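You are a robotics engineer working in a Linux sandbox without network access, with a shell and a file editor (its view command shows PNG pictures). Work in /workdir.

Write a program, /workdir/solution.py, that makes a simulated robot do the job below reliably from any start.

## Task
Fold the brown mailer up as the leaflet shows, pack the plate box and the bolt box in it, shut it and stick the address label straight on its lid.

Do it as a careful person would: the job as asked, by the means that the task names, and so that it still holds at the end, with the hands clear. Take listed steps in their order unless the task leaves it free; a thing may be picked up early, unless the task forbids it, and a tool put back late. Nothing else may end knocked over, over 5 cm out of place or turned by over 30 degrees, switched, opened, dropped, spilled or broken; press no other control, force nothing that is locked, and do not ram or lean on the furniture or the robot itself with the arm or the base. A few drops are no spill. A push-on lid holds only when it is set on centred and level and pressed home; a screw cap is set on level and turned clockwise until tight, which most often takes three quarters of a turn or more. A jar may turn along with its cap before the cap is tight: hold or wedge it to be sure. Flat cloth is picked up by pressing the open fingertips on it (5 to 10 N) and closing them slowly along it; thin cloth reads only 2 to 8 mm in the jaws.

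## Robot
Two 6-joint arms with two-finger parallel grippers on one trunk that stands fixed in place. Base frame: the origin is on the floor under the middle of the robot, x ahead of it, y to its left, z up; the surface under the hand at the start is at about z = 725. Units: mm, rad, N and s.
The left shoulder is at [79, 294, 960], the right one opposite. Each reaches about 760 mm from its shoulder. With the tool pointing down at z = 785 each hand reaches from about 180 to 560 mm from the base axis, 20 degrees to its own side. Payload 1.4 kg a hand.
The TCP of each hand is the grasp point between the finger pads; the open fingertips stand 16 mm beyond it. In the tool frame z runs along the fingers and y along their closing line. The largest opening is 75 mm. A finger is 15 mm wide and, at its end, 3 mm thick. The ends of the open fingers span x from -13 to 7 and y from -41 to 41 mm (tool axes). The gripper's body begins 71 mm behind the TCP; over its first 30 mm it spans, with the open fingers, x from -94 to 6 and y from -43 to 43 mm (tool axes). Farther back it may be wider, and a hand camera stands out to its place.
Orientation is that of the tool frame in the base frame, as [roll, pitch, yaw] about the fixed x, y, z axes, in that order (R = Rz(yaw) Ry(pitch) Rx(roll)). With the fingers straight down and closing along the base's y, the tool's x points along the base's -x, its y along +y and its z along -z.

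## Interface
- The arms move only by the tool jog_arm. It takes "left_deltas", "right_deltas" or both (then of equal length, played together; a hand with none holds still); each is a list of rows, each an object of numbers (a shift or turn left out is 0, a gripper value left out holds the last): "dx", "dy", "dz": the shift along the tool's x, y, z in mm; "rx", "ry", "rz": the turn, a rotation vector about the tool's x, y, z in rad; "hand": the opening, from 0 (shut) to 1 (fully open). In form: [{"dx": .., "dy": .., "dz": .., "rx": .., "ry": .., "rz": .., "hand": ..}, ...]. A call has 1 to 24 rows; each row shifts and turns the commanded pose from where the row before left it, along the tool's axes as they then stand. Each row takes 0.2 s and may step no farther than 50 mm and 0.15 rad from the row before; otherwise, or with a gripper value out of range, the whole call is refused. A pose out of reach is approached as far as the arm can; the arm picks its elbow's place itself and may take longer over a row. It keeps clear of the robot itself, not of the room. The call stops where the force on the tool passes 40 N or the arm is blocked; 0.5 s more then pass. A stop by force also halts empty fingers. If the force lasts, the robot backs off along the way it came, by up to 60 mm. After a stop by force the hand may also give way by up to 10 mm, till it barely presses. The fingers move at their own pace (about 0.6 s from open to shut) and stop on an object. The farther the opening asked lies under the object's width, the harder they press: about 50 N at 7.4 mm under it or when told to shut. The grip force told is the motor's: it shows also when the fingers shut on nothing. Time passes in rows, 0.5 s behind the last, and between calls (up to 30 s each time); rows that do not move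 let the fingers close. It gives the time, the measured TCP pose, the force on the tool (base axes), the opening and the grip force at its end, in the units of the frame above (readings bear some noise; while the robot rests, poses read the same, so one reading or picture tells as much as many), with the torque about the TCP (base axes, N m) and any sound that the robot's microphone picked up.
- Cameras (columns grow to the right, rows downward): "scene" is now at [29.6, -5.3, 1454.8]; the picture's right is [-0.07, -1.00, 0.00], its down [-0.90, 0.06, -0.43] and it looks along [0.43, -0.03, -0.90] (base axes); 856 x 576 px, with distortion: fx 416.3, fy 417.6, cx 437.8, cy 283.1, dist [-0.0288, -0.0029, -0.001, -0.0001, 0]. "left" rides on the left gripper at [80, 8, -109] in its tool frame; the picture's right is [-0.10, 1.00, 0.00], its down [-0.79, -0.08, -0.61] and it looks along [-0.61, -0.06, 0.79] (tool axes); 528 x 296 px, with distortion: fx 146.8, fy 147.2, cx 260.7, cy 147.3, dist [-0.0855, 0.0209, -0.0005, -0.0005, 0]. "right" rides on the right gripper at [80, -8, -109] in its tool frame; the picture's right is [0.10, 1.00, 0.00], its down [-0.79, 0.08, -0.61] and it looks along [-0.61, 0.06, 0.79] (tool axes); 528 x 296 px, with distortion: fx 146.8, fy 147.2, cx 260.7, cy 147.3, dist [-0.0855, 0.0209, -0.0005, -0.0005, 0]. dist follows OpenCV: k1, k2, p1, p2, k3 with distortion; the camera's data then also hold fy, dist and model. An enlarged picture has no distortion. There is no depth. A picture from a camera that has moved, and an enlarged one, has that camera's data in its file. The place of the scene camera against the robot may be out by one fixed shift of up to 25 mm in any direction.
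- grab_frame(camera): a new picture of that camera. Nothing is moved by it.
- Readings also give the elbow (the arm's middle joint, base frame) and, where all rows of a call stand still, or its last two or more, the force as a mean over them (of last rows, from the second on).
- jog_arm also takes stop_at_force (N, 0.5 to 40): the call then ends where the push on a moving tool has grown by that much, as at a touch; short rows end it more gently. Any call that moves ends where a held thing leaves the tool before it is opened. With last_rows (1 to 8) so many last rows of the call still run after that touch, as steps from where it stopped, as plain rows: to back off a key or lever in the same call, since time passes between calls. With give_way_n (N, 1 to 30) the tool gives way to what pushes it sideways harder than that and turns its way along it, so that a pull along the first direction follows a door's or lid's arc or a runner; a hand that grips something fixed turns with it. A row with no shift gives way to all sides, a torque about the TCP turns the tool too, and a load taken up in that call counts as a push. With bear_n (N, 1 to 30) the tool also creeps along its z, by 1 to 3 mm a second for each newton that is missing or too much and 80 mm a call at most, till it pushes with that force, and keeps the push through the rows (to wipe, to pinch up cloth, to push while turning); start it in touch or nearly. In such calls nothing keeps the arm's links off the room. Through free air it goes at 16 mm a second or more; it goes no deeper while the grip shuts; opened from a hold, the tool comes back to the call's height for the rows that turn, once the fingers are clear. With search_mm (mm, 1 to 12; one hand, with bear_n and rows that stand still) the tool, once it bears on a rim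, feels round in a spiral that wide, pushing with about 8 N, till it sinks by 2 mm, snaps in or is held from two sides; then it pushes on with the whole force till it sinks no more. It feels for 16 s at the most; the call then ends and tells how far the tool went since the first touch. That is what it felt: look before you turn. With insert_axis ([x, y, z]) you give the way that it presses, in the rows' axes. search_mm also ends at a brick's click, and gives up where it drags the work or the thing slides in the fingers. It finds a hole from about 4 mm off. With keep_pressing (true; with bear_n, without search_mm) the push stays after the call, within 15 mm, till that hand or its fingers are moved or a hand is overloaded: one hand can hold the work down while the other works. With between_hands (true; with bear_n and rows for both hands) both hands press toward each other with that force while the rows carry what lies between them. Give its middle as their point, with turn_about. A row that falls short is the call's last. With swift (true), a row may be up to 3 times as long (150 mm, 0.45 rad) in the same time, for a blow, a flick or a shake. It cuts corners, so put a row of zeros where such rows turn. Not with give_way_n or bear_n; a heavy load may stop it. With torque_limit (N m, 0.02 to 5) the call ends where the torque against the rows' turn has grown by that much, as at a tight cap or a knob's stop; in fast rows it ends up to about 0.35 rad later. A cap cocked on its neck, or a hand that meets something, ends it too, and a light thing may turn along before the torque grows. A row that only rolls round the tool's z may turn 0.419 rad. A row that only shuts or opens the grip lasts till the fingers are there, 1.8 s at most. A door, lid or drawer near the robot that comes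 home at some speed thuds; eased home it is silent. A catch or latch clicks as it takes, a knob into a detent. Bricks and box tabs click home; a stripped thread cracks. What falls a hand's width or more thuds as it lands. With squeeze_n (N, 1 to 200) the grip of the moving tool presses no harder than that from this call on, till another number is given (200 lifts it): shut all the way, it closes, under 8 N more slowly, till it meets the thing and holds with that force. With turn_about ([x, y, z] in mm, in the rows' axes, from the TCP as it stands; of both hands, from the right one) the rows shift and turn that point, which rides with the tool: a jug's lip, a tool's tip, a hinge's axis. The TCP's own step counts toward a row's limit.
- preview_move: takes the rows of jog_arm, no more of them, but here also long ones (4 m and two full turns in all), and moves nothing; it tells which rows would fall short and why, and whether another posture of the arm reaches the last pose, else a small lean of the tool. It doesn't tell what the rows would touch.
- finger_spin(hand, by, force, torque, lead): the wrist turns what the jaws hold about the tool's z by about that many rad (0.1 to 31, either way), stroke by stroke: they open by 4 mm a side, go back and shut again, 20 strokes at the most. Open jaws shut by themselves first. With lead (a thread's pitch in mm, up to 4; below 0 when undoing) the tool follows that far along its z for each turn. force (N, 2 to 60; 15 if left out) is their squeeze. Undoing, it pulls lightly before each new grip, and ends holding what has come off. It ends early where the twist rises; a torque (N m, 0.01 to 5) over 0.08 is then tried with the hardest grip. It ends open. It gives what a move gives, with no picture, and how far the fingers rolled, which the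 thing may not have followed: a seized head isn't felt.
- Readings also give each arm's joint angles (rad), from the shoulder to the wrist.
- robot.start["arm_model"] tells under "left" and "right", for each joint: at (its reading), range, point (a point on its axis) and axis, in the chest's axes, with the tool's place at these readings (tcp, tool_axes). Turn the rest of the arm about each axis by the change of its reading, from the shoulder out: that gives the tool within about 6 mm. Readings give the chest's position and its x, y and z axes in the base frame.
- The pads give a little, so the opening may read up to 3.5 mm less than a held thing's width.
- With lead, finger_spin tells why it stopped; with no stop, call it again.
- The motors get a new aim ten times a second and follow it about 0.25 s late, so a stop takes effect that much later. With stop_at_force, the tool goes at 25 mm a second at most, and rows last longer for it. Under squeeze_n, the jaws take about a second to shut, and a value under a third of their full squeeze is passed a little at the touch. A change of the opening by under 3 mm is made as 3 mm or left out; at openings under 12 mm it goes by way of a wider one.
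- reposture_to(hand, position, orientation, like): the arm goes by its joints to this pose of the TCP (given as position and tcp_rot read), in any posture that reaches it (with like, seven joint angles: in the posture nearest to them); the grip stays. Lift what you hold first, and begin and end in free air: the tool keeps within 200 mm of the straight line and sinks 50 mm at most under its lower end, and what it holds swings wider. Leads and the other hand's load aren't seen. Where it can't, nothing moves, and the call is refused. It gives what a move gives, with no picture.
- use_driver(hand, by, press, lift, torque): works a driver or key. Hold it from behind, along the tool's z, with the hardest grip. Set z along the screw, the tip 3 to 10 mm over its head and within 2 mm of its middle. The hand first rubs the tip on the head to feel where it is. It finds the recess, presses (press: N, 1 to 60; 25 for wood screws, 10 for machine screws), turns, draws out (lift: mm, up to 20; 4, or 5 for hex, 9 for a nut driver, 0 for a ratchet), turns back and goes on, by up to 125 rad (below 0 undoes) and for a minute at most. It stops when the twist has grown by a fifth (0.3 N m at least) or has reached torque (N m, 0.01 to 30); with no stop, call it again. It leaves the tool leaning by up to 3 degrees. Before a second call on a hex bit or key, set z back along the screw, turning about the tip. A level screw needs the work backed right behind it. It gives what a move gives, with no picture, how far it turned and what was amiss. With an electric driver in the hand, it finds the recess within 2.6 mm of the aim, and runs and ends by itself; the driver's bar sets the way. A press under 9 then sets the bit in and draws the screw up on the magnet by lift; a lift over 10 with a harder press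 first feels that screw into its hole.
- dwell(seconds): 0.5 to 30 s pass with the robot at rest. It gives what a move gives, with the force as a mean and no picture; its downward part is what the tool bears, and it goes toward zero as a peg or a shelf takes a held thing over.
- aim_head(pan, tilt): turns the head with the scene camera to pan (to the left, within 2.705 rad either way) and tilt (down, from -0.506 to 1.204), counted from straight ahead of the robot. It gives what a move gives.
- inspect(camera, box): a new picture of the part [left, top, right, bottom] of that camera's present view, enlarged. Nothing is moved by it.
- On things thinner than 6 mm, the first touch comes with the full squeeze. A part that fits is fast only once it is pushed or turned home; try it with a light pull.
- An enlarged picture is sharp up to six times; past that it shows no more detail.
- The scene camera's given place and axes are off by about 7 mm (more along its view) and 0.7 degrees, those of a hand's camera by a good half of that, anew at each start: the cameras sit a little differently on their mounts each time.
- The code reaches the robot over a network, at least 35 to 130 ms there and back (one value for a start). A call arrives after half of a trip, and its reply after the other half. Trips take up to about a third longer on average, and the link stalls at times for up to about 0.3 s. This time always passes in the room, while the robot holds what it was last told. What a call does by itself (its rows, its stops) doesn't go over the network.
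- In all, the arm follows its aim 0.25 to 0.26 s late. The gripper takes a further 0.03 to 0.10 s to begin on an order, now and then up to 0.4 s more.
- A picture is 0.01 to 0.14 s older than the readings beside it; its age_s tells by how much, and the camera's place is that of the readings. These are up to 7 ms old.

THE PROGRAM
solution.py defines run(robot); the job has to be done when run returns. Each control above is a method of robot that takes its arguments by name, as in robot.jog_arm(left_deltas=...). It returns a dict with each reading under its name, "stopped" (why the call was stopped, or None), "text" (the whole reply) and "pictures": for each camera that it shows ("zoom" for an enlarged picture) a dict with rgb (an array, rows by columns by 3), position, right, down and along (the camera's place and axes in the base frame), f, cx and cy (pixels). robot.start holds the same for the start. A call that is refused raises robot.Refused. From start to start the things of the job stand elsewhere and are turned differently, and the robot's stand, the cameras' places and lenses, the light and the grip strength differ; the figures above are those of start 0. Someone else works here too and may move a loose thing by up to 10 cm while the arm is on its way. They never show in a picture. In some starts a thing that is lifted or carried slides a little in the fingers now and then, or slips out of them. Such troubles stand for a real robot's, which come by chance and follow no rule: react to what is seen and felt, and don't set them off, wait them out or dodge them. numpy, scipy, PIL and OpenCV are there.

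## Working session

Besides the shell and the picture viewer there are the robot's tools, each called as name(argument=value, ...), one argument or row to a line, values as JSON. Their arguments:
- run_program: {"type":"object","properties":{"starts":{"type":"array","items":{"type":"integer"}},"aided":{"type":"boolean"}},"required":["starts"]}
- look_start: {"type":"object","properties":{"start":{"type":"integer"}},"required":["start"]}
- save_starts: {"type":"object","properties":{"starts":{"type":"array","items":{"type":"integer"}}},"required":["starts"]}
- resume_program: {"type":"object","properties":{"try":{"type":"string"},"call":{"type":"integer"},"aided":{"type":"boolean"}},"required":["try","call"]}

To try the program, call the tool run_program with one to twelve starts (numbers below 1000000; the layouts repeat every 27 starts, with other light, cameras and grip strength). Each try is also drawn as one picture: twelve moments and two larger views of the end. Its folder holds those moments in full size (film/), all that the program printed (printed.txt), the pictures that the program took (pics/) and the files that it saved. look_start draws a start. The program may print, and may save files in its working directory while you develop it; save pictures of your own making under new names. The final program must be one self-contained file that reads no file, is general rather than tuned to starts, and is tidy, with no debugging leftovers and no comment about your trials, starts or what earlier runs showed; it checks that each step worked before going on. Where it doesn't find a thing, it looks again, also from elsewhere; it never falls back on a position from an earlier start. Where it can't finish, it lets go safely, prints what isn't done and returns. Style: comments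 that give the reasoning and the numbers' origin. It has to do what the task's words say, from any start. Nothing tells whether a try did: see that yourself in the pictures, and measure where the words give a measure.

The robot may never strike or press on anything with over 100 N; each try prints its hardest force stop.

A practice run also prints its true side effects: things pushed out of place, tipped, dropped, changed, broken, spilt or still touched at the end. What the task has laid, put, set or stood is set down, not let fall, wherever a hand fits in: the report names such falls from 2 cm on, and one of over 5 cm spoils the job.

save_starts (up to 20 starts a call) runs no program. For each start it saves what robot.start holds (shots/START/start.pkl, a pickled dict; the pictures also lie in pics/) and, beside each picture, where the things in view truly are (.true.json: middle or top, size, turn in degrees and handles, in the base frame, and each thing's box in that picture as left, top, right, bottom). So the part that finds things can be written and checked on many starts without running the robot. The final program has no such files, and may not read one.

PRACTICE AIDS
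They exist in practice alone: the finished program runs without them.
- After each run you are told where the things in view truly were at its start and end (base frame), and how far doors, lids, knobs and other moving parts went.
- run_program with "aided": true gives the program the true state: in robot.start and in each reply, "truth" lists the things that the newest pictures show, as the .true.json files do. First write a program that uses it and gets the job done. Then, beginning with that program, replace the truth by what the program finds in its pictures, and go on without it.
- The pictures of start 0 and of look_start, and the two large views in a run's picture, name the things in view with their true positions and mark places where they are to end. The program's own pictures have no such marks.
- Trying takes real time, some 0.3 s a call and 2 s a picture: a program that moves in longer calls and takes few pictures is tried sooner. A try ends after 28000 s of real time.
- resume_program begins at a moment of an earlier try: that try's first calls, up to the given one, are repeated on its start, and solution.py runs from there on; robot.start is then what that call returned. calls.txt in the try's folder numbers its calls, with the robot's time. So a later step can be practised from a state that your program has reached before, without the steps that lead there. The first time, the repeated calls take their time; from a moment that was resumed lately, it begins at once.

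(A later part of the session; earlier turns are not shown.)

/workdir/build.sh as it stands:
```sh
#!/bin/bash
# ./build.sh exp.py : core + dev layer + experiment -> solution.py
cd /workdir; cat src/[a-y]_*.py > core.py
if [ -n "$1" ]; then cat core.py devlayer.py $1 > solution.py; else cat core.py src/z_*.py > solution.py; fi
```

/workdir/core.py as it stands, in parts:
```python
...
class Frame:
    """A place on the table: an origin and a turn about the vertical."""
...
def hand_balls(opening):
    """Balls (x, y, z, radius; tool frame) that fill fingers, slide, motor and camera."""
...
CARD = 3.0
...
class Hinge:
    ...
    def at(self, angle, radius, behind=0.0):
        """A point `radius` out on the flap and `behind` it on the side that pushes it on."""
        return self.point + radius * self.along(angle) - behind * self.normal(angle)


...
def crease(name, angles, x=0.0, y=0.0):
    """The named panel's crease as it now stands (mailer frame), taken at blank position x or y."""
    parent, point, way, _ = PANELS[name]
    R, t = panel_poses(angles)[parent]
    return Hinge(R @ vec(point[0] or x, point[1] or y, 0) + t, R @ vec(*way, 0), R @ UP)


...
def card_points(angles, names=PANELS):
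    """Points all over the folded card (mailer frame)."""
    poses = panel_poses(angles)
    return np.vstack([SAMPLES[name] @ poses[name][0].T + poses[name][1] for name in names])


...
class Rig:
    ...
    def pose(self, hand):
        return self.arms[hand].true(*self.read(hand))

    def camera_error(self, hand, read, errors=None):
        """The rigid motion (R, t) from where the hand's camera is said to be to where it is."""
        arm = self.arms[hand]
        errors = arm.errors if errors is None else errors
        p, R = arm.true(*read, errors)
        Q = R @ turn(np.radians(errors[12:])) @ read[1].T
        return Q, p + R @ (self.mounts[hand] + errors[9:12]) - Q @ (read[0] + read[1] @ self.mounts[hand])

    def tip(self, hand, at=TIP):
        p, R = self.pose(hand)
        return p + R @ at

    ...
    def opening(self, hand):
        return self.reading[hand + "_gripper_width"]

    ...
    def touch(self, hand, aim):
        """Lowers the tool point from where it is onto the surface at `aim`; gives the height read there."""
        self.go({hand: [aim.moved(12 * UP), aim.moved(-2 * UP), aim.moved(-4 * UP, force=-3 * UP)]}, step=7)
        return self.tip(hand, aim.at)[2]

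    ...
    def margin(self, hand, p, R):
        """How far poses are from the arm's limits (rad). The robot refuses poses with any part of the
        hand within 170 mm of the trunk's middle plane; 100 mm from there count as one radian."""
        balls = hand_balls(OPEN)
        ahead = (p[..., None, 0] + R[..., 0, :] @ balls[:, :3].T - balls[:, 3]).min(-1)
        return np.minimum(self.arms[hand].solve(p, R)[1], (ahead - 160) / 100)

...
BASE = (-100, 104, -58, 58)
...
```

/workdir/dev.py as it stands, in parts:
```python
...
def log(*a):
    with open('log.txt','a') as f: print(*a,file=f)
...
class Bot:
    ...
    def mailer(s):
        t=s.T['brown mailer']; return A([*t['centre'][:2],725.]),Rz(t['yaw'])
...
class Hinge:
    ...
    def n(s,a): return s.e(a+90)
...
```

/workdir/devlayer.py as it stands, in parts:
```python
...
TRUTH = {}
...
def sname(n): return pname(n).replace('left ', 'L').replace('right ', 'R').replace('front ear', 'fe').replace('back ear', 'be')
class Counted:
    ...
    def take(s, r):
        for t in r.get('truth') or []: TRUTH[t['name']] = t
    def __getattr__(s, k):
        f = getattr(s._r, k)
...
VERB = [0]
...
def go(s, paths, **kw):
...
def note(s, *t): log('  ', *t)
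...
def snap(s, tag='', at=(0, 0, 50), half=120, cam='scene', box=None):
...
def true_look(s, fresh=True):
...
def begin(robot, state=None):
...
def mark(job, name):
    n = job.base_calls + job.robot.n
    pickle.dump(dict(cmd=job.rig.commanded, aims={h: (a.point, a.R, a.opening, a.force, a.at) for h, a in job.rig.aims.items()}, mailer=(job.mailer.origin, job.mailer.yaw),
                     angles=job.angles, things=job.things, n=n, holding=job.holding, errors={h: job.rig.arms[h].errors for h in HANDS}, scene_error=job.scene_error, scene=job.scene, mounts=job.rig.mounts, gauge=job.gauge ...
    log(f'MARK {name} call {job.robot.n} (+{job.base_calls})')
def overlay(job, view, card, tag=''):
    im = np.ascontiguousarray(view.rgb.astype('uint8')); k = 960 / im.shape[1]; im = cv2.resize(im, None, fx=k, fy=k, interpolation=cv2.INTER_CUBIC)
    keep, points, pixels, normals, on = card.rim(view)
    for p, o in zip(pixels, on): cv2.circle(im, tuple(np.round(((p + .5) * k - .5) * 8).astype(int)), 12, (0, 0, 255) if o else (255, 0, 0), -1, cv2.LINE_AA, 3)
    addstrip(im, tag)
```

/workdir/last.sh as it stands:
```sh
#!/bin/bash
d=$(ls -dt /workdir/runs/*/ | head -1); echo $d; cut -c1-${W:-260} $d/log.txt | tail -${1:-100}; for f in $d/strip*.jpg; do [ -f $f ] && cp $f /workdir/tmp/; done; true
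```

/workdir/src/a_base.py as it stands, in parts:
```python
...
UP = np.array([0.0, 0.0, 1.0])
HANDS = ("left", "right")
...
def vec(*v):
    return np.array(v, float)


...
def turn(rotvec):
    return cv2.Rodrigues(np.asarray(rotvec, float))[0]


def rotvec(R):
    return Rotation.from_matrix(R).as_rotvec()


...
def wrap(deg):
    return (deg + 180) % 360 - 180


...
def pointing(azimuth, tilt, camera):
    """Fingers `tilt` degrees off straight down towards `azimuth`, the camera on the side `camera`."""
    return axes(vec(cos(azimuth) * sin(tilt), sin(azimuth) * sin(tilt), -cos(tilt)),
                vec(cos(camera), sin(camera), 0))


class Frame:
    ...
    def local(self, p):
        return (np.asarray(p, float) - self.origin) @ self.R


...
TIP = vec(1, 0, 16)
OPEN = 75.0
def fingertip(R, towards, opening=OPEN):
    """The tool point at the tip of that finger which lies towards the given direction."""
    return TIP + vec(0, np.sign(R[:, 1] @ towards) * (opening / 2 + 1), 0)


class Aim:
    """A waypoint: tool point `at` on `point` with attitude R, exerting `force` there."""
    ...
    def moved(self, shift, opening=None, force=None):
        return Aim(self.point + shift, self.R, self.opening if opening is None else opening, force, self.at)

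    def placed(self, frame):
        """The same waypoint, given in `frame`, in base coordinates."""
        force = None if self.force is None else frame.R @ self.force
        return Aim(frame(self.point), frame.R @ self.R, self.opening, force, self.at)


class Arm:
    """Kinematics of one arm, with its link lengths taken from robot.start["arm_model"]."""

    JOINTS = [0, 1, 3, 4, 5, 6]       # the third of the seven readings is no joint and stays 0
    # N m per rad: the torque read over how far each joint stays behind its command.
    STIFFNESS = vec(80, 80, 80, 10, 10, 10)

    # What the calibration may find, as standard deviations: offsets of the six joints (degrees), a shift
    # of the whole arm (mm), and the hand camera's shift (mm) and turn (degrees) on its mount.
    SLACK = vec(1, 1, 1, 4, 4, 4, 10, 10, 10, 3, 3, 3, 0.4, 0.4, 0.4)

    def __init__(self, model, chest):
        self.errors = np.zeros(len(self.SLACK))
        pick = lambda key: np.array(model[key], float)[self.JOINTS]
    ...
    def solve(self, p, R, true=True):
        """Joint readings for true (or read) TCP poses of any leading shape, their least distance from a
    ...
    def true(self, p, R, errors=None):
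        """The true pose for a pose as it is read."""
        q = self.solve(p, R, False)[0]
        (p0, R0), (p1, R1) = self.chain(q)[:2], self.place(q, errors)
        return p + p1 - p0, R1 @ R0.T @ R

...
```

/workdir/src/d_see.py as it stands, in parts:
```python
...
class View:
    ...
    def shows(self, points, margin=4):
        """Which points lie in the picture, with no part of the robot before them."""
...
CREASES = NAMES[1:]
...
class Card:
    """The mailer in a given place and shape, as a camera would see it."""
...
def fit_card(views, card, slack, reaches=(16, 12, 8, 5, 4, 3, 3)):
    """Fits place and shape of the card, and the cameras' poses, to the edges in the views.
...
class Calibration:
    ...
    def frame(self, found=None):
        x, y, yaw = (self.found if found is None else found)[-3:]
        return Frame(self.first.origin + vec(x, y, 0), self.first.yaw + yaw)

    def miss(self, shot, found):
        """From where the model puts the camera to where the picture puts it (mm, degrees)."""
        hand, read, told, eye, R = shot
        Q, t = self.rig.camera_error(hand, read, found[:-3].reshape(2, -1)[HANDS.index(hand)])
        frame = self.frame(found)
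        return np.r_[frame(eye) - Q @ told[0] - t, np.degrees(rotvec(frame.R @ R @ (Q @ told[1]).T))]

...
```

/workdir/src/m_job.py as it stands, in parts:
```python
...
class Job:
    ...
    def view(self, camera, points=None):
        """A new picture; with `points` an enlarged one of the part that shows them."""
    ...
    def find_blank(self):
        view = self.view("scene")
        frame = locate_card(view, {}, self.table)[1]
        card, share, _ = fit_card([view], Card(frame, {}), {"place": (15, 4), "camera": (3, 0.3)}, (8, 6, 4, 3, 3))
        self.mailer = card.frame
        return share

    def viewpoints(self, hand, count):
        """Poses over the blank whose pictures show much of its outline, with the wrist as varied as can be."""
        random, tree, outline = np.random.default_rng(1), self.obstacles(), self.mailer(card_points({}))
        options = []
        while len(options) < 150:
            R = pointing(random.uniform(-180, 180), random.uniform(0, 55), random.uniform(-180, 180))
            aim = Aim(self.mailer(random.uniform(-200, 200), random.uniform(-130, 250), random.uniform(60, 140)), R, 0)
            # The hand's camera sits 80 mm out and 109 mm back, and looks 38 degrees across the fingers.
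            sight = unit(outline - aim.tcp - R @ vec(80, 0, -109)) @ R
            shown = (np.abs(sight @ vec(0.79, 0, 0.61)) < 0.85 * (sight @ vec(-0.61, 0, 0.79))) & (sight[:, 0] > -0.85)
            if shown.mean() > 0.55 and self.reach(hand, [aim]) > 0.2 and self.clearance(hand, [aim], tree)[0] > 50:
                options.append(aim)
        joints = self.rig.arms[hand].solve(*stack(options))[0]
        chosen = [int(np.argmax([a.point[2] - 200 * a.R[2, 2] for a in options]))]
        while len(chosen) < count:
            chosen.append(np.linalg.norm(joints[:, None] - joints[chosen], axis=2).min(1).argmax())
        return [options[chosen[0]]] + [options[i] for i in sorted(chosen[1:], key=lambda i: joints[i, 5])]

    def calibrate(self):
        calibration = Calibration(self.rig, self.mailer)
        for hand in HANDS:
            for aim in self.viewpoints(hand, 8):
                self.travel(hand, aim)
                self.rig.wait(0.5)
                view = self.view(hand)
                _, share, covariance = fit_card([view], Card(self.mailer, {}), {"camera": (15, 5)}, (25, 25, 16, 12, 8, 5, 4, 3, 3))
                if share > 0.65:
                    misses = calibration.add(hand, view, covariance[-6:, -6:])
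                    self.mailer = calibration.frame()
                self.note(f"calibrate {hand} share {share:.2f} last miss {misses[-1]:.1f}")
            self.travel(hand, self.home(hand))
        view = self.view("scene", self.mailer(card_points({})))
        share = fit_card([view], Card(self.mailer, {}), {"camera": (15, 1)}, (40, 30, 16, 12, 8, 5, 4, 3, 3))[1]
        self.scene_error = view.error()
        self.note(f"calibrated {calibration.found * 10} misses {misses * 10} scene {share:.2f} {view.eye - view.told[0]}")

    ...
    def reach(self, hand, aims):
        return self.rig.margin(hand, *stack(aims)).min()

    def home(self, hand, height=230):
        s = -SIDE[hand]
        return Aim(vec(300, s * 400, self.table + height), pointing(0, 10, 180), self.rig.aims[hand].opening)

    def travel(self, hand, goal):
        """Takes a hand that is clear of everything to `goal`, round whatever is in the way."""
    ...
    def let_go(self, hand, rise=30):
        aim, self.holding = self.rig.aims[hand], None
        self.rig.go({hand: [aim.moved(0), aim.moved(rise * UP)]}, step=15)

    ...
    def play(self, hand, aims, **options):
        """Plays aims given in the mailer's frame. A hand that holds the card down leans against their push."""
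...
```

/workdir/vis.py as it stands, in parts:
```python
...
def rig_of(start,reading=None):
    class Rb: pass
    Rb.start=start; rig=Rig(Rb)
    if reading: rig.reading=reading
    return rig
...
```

```bash
cd /workdir && python3 - <<'E'
s=open('src/d_see.py').read()
s=s[:s.index('    def miss(self, shot, found):')]+'''    def errors(self, hand, found):
        return found[:-3].reshape(2, -1)[HANDS.index(hand)]

    def add_view(self, hand, view, covariance):
        """Adds a hand picture whose pose has been fitted to the blank."""
        read, eye, R = self.rig.read(hand), self.frame().local(view.eye), self.frame().R.T @ view.R
        # Play in the joints adds about half a millimetre and a fifth of a degree to the picture's own doubt.
        white = np.linalg.inv(np.linalg.cholesky(covariance + np.diag(np.repeat((0.5, 0.2), 3) ** 2)))

        def miss(found):
            (Q, t), frame = self.rig.camera_error(hand, read, self.errors(hand, found)), self.frame(found)
            return white @ np.r_[frame(eye) - Q @ view.told[0] - t, np.degrees(rotvec(frame.R @ R @ (Q @ view.told[1]).T))]
        return self.add(miss)

    def add_touch(self, hand):
        """Adds that the hand's fingertips now stand on the blank."""
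        read = self.rig.read(hand)

        def miss(found):
            p, R = self.rig.arms[hand].true(*read, self.errors(hand, found))
            return vec(((p + R @ TIP)[2] - self.first.origin[2] - CARD) / 0.5)
        return self.add(miss)

    def add(self, miss):
        """Takes in a function that gives a measurement's misses in standard deviations."""
        here = miss(self.found)
        self.shots.append((miss, np.array([miss(self.found + 0.01 * d) - here for d in np.diag(self.slack)]).T / 0.01))
        slopes = np.vstack([slope for _, slope in self.shots])
        for scale in (50, 10, 6, 6):
            misses = [miss(self.found) for miss, _ in self.shots]
            weight = np.concatenate([0 * m + 1 / (1 + m @ m / scale ** 2) for m in misses])
            step = np.linalg.solve((slopes.T * weight) @ slopes + np.eye(len(self.slack)),
                                   (slopes.T * weight) @ np.concatenate(misses) + self.found / self.slack)
            self.found = self.found - step * self.slack
        for hand in HANDS:
            self.rig.arms[hand].errors = self.errors(hand, self.found)
        return np.array([np.linalg.norm(m) for m in misses])
'''
open('src/d_see.py','w').write(s)
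s=open('src/m_job.py').read()
s=s.replace("calibration.add(hand, view, covariance[-6:, -6:])","calibration.add_view(hand, view, covariance[-6:, -6:])")
s=s.replace('''                self.note(f"calibrate {hand} share {share:.2f} last miss {misses[-1]:.1f}")
''','''            # Pictures leave some doubt how far the camera is behind the fingertips; a touch settles it.
            options = [Aim(p, pointing(0, 0, 180), 0) for p in self.mailer(card_points({}, ("base", "front", "back", "lid")))
                       if abs(self.mailer.local(p)[0]) < 80 and -100 < self.mailer.local(p)[1] < 220]
            spot = max(options, key=lambda a: self.reach(hand, [a])).moved(CARD / 2 * UP)
            self.travel(hand, spot.moved(25 * UP))
            self.rig.touch(hand, spot)
            misses = calibration.add_touch(hand)
            self.mailer = calibration.frame()
            self.let_go(hand)
''')
s=s.replace('''    def viewpoints(self''','''    def look(self, place=(6, 2), cameras=("scene",), **creases):
        """Measures the mailer anew. The arguments say how far its place and creases may have changed."""
        region = self.mailer(np.vstack([card_points(self.angles), card_points({}, ["base"]) * 1.5]))
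        views = [self.view(camera, region if camera == "scene" else None) for camera in cameras]
        slack = {"place": place, "camera": (0.7, 0.1), **{n: creases.get(n.replace(" ", "_"), 1.5) for n in CREASES}}
        card, share, covariance = fit_card(views, Card(self.mailer, self.angles), slack, (40, 30, 20, 12, 8, 5, 4, 4))
        self.note(f"look share {share:.2f} moved {self.mailer.local(card.frame.origin)[:2]} {card.frame.yaw - self.mailer.yaw:.1f}",
                  *[f"{n}={a:.0f}~{s:.1f}" for (n, a), s in zip(card.angles.items(), np.sqrt(np.diag(covariance))[3:]) if abs(a) > 3])
        self.mailer, self.angles = card.frame, card.angles
        self.shown(views, card)
        return share

    def shown(self, views, card):
        pass

    def viewpoints(self''')
open('src/m_job.py','w').write(s)
s=open('src/a_base.py').read()
s=s.replace('''    STIFFNESS = vec(80, 80, 80, 10, 10, 10)''','''    # The links bend by another 6 % of that, which only the hand's camera shows.
    STIFFNESS = vec(80, 80, 80, 10, 10, 10) / 1.06''')
open('src/a_base.py','w').write(s)
s=open('devlayer.py').read()
s+='''def shown(job, views, card):
    if SHOW[0]:
        for v in views: overlay(job, v, card, 'look')
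    log('      true', *sorted(f"{sname(t['name'])}={t['now']:.0f}" for t in LAST[0] if 'now' in t and abs(t['now']) > 1.5), *[f"| err {job.mailer.origin[:2] - t['centre'][:2]} {wrap(job.mailer.yaw - t['yaw']):.1f} at {t['centre']}" for t in LAST[0] if t['name'] == 'brown mailer'])
SHOW = [1]; LAST = [[]]
Job.shown = shown
_look = Job.look
Job.look = lambda s, *a, **k: 1.0 if s.dry else _look(s, *a, **k)
def true_things(job):
    m, a = job.mailer, dict(job.angles); job.mailer = None; true_look(job, False)
    if m is not None: job.mailer, job.angles = m, a
def tr(job, tag, hand='left', cam=True):
    r = job.rig.reading
    if cam: job.snap(tag, cam=hand, box=[170, 90, 360, 218])
    else: job.snap(tag)
    log('    w', r[hand + '_gripper_width'], 'grip', r[hand + '_gripper_force'], 'T', r[hand + '_wrist_torque'], 'z', job.mailer.R.T @ job.rig.pose(hand)[1][:, 2] * 57)
'''
s=s.replace("        for t in r.get('truth') or []: TRUTH[t['name']] = t","        for t in r.get('truth') or []: TRUTH[t['name']] = t\n        if r.get('truth'): LAST[0] = r['truth']")
open('devlayer.py','w').write(s)
E
cat > exp.py <<'E'
def squeeze(job, h='left', x=-40, P=15, N=30):
    rig = job.rig
    R = lambda t: pointing(90, t, 180)
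    inner = lambda w: fingertip(R(0), vec(0, 1, 0), w)
    a = Aim(vec(x, -54, CARD), R(2.3), OPEN, at=inner(75))
    job.travel(h, a.moved(25 * UP).placed(job.mailer))
    mid = Aim(a.tcp + a.R @ TIP, a.R, OPEN)
    job.play(h, [mid.moved(6 * UP)], step=8)
    miss = (mid.point - job.mailer.local(rig.tip(h))) * (1 - UP)
    job.play(h, [mid.moved(miss + 3 * UP), mid.moved(miss), mid.moved(miss, force=-10 * UP)], step=8); tr(job, 'pressed')
    for k in range(2):
        rig.go({h: rig.here(h, inner(48)).moved(0, force=-N * UP)}, step=8)
    tr(job, 'balance')
    s = rig.aims[h]
    rig.go({h: [s.moved(0, 0, s.force)] * 3}, squeeze_n=P); tr(job, 'squeezed')
    w = rig.opening(h)
    b = rig.here(h, inner(w))
    for t in (0, 3, 6, 10, 15, 22, 28):
        rig.go({h: Aim(b.point, turn(job.mailer.R @ vec(-np.radians(t), 0, 0)) @ b.R, 0, -N * UP, inner(w))}, swing=0.06); tr(job, f'roll {t}')
    rig.go({h: [rig.aims[h].moved(0, OPEN), Aim(b.point + 80 * UP, b.R, OPEN, None, b.at)]}, squeeze_n=200)
def run(robot):
    job = begin(robot); true_things(job); rig = job.rig
    for h in HANDS: job.travel(h, job.home(h))
    job.find_blank()
    if not Job.dry: job.calibrate()
    job.look(); mark(job, 'calibrated'); VERB[0] = 1
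    squeeze(job)
    job.travel('left', job.home('left')); job.look(front=20)
E
./build.sh exp.py && python3 dry.py 10 'WARN|attempt [0-9][0-9]'
```

```text
dry ok 17 calls 27 s; cpu 0.7
```

run_program(
  starts=[10],
  aided=true,
)

```text
start 10: the program ran to its end; ended at 140 s after 89 calls; force stops 0; side effects: none; picture: runs/047_start10/film.png
truly, at the start (base frame, mm): brown mailer middle [394.0, 21.0, 726.0], turned -90.0 degrees; plate box middle [336.0, 366.0, 735.0], turned -179.0 degrees; brown mailer inside top [398.0, 21.0, 728.0], turned -90.0 degrees; bolt box middle [536.0, 351.0, 734.0], turned 176.0 degrees; address label middle [570.0, -256.0, 800.0], turned -124.0 degrees; brown mailer left inner wall middle [394.0, 230.0, 726.0], turned to 0.0 degrees (shut 90.0, open 0.0); brown mailer left wall top middle [394.0, 196.0, 726.0], turned to 0.0 degrees (shut 90.0, open 0.0); brown mailer left outer wall middle [394.0, 161.0, 726.0], turned to 0.0 degrees (shut 90.0, open 0.0); brown mailer right front ear middle [302.0, -111.0, 726.0], turned to -0.0 degrees (shut 90.0, open 0.0); brown mailer front wall middle [301.0, 21.0, 726.0], turned to 0.0 degrees (shut 90.0, open 0.0); brown mailer left front ear middle [302.0, 153.0, 726.0], turned to -0.0 degrees (shut 90.0, open 0.0); brown mailer left back ear middle [486.0, 153.0, 726.0], turned to 0.0 degrees (shut 90.0, open 0.0); brown mailer right outer wall middle [394.0, -119.0, 726.0], turned to 0.0 degrees (shut 90.0, open 0.0); brown mailer right wall top middle [393.0, -154.0, 726.0], turned to 0.0 degrees (shut 90.0, open 0.0); brown mailer right inner wall middle [393.0, -188.0, 726.0], turned to 0.0 degrees (shut 90.0, open 0.0); brown mailer right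 back ear middle [485.0, -112.0, 726.0], turned to 0.0 degrees (shut 90.0, open 0.0)
truly, at the end (base frame, mm): brown mailer middle [392.0, 21.0, 727.0], turned -90.0 degrees; plate box middle [336.0, 366.0, 735.0], turned -179.0 degrees; brown mailer inside top [396.0, 21.0, 728.0], turned -90.0 degrees; bolt box middle [536.0, 351.0, 734.0], turned 176.0 degrees; address label middle [570.0, -256.0, 800.0], turned -124.0 degrees; brown mailer left inner wall middle [392.0, 230.0, 727.0], turned to -0.0 degrees (shut 90.0, open 0.0); brown mailer left wall top middle [392.0, 196.0, 727.0], turned to -0.0 degrees (shut 90.0, open 0.0); brown mailer right inner wall middle [391.0, -188.0, 727.0], turned to -0.0 degrees (shut 90.0, open 0.0); brown mailer left front ear middle [301.0, 154.0, 731.0], turned to 0.0 degrees (shut 90.0, open 0.0); brown mailer left outer wall middle [392.0, 161.0, 727.0], turned to 0.0 degrees (shut 90.0, open 0.0); brown mailer right wall top middle [391.0, -154.0, 727.0], turned to -0.0 degrees (shut 90.0, open 0.0); brown mailer right front ear middle [300.0, -111.0, 731.0], turned to 0.0 degrees (shut 90.0, open 0.0); brown mailer left back ear middle [484.0, 153.0, 727.0], turned to 0.0 degrees (shut 90.0, open 0.0); brown mailer right outer wall middle [392.0, -119.0, 727.0], turned to 0.0 degrees (shut 90.0, open 0.0); label feeder middle [608.0, -281.0, 762.0], turned -124.0 degrees; brown mailer right back ear middle [483.0, -111.0, 727.0], turned to 0.0 degrees (shut 90.0, open 0.0)
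truly, parts that move: brown mailer left inner wall turns from 90 (shut) to 0 (open) degrees: 0 at the start, 0 to 0 on the way, -0 at the end; brown mailer left wall top turns from 90 (shut) to 0 (open) degrees: 0 at the start, 0 to 0 on the way, -0 at the end; brown mailer left outer wall turns from 90 (shut) to 0 (open) degrees: 0 at the start, 0 to 0 on the way, 0 at the end; brown mailer right front ear turns from 90 (shut) to 0 (open) degrees: -0 at the start, -0 to -0 on the way, 0 at the end; brown mailer front wall turns from 90 (shut) to 0 (open) degrees: 0 at the start, 0 to 28.7 on the way, 8.7 at the end; brown mailer left front ear turns from 90 (shut) to 0 (open) degrees: -0 at the start, -0 to -0 on the way, 0 at the end; brown mailer left back ear turns from 90 (shut) to 0 (open) degrees: 0 at the start, 0 to 0 on the way, 0 at the end; brown mailer right outer wall turns from 90 (shut) to 0 (open) degrees: 0 at the start, 0 to 0 on the way, 0 at the end
```

```bash
cd /workdir && W=420 ./last.sh | grep -vE "travel|slide|let_go" | sed 's/: | \[.*//'
```

```text
/workdir/runs/047_start10/
   calibrated [  1.  -2.   2.  36.  26.   1.  47.  15. -35.  16.  -2. -17.   1.  -3.   0.   6.  -1.   7. -15.  -1.   2. -53.  10.  27.  53.  43. -34.  -3.  -4.  -2.  14. -57.   1.] misses [21. 14. 15. 13. 41. 20. 35. 21.  4. 13. 13.  9. 12. 15. 21.  7.] scene 0.92 [  1.  -7. -13.]
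   look share 0.92 moved [-0.  0.] -0.0
      true | err [-6.  6.] 0.5 at [394.0, 21.0, 727.0]
MARK calibrated call 63 (+0)
116s squeeze:1169 l e[1. 0. 3.] F[-0.  0.  1.] w75
117s squeeze:1171 l e[ 1. -1. -0.] F[ 1.  1. 10.] w74
SNAP 1 117s pressed
    w 74.5 grip 0.1 T [0.04, 0.41, 0.09] z [  0.   2. -57.]
120s squeeze:1173 l e[-0. -5. -4.] F[ 0.  0. 29.] w74
120s squeeze:1173 l e[ 0. -0. -0.] F[ 2.  3. 30.] w74
SNAP 2 120s balance
    w 74.5 grip 0.1 T [0.22, -0.07, 0.02] z [  1.   1. -57.]
126s squeeze:1176 l e[-1. -1. -2.] F[-0. -1. 29.] w69
SNAP 3 126s squeezed
    w 69.1 grip 10.2 T [0.14, -0.78, 0.06] z [  1.   1. -57.]
128s squeeze:1180 l e[ 0. -1. -1.] F[-1.  2. 31.] w69
SNAP 4 128s roll 0
    w 69.1 grip 9.6 T [0.21, -0.75, 0.03] z [  1.   1. -57.]
128s squeeze:1180 l e[-1.  1. -1.] F[-0. -2. 28.] w69
SNAP 5 128s roll 3
    w 69.1 grip 9.9 T [0.15, -1.14, 0.07] z [ -0.  -1. -57.]
130s squeeze:1180 l e[-1.  2. -0.] F[ 0. -1. 29.] w69
SNAP 6 130s roll 6: front=5 | [392.0, 21.0, 727.0] yaw -90 tilt 0
    w 68.8 grip 15.7 T [0.19, -1.17, 0.07] z [ -0.  -3. -57.]
131s squeeze:1180 l e[-0.  4.  1.] F[-0. -3. 31.] w68
SNAP 7 131s roll 10: front=9 | [392.0, 21.0, 726.0] yaw -90 tilt 0
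    w 68.5 grip 15.0 T [0.16, -1.18, 0.05] z [ -0.  -7. -57.]
132s squeeze:1180 l e[0. 5. 1.] F[-1. -3. 30.] w68
SNAP 8 132s roll 15: front=14 | [392.0, 21.0, 726.0] yaw -90 tilt 0
    w 68.4 grip 13.3 T [0.18, -1.28, 0.12] z [ -0. -11. -56.]
133s squeeze:1180 l e[0. 6. 2.] F[-1. -3. 31.] w68
SNAP 9 133s roll 22: front=22 | [392.0, 21.0, 726.0] yaw -90 tilt 0
    w 67.8 grip 10.7 T [0.06, -1.19, 0.09] z [  0. -18. -54.]
134s squeeze:1180 l e[1. 8. 2.] F[-1. -3. 33.] w67
SNAP 10 134s roll 28: front=29 | [392.0, 21.0, 726.0] yaw -90 tilt 0
    w 67.2 grip 15.5 T [0.09, -0.99, 0.05] z [ -0. -23. -52.]
137s squeeze:1181 l e[-1. -1. -2.] F[-2. -1.  0.] w75
   look share 0.92 moved [-0. -2.] 0.0 front=7~1.2
      true | err [-6.  6.] 0.5 at [392.0, 21.0, 727.0]
```

View /workdir/tmp/strip0.jpg

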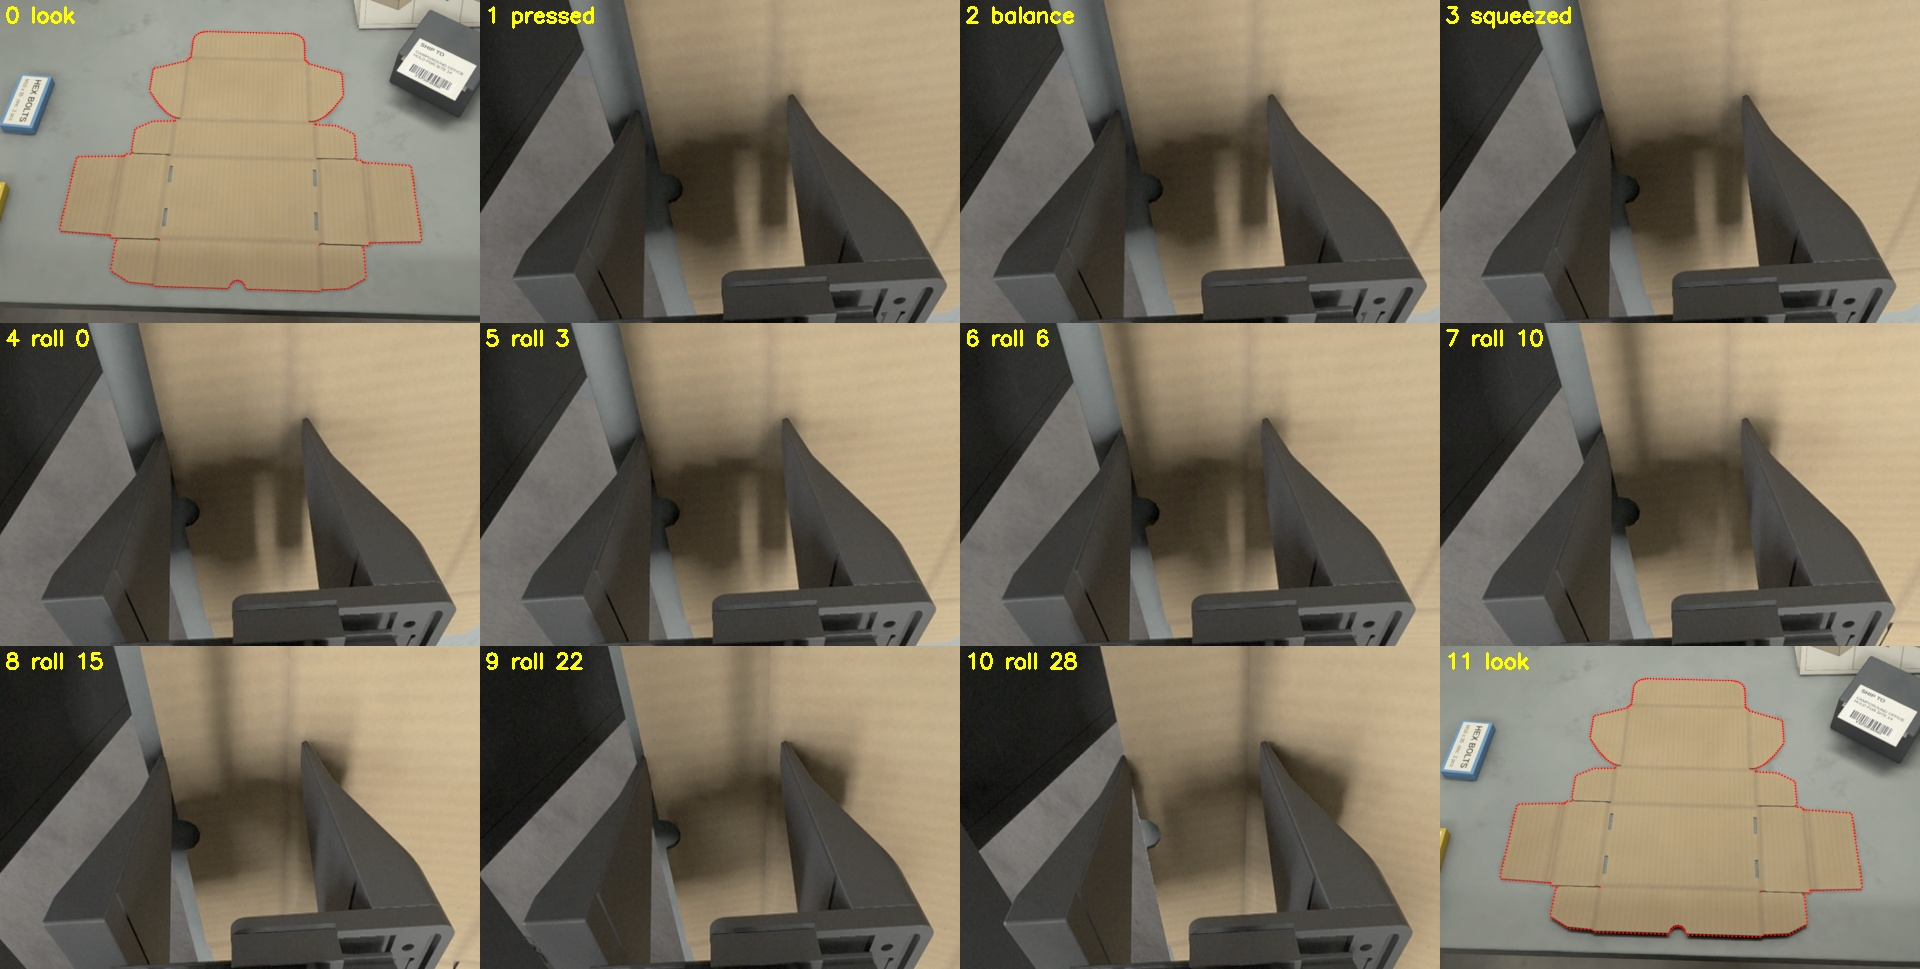

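```bash
cd /workdir
cat > t1.py <<'E'
from vis import *
st=pickle.load(open('shots/10/start.pkl','rb')); rig=rig_of(st)
def att(s,beta,lean): return turn(vec(-np.radians(beta),0,0))@pointing(90+90*s,lean,90-90*s)
def low(a,w): b=hand_balls(w)[3:]; b=b[b[:,2]<-5]; return ((a.tcp+b[:,:3]@a.R.T)[:,2]-b[:,3]).min()-725
for lean in (0,25,35,45):
    print('lean',lean,'  (pry max roll / pinch range) at x_m=-45, cy = -100..150')
    for cx in (370,400,430,460):
        row=[]
        for cy in (-100,-50,0,50,100,150):
            f=Frame(vec(cx,cy,725),-90)
            pry=[b for b in range(0,75,3) if rig.margin('left',*(lambda a:(a.tcp,a.R))(Aim((-45,-54,3),att(-1,b,lean),at=vec(7,0,16)+vec(0,35,0)*np.sign(att(-1,0,0)[1,1])).placed(f)))>0.06]
            h=crease('front',{},x=-45)
            pin=[b+90 for b in range(-60,75,3) for a in [Aim(h.at(b+90,30),att(-1,b,lean)).placed(f)] if rig.margin('left',a.tcp,a.R)>0.06 and low(a,5)>8]
            row.append(f"{max(pry+[-1]):3d}/{min(pin+[999]):3d}..{max(pin+[0]):3d}")
        print(cx,*row,sep='   ')
E
python3 t1.py
```

```text
lean 0   (pry max roll / pinch range) at x_m=-45, cy = -100..150
370    24/ 63..108    33/ 63..117    39/ 63..123    42/ 63..126    45/ 63..129    48/ 63..132
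400    18/ 54..102    27/ 54..111    33/ 54..117    36/ 54..120    39/ 54..126    42/ 54..126
430     9/ 42.. 93    21/ 42..105    27/ 42..111    33/ 42..117    36/ 42..120    39/ 42..123
460     3/ 30.. 87    15/ 30.. 99    24/ 30..108    27/ 30..111    30/ 30..114    33/ 30..117
lean 25   (pry max roll / pinch range) at x_m=-45, cy = -100..150
370    48/ 63..129    51/ 63..135    51/ 63..135    51/ 63..138    51/ 63..138    51/ 63..135
400    42/ 54..123    45/ 54..129    48/ 54..132    48/ 54..132    48/ 54..132    48/ 57..132
430    33/ 42..117    39/ 42..123    42/ 42..126    42/ 42..126    42/ 42..126    42/ 45..126
460    27/ 30..111    33/ 30..117    36/ 30..120    39/ 36..123    39/ 39..123    39/ 42..123
lean 35   (pry max roll / pinch range) at x_m=-45, cy = -100..150
370    57/ 63..141    57/ 63..141    57/ 63..141    57/ 63..141    54/ 63..141    54/ 66..138
400    51/ 51..132    51/ 51..135    51/ 51..138    51/ 51..135    51/ 51..135    48/ 57..132
430    42/ 39..126    48/ 39..129    48/ 39..132    48/ 42..132    45/ 45..129    42/ 48..129
460    36/ 30..117    42/ 30..123    42/ 36..126    42/ 39..126    42/ 42..126    39/ 42..123
lean 45   (pry max roll / pinch range) at x_m=-45, cy = -100..150
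370    66/ 60..150    66/ 60..150    63/ 60..147    60/ 60..144    57/ 63..144    54/ 63..138
400    60/ 48..141    60/ 48..144    57/ 48..144    54/ 51..141    51/ 54..138    48/ 54..135
430    54/ 33..135    54/ 39..138    54/ 45..138    51/ 48..135    48/ 48..132    45/ 45..129
460    45/ 30..126    48/ 36..129    48/ 42..132    45/ 45..129    42/ 45..126    39/ 42..123
```

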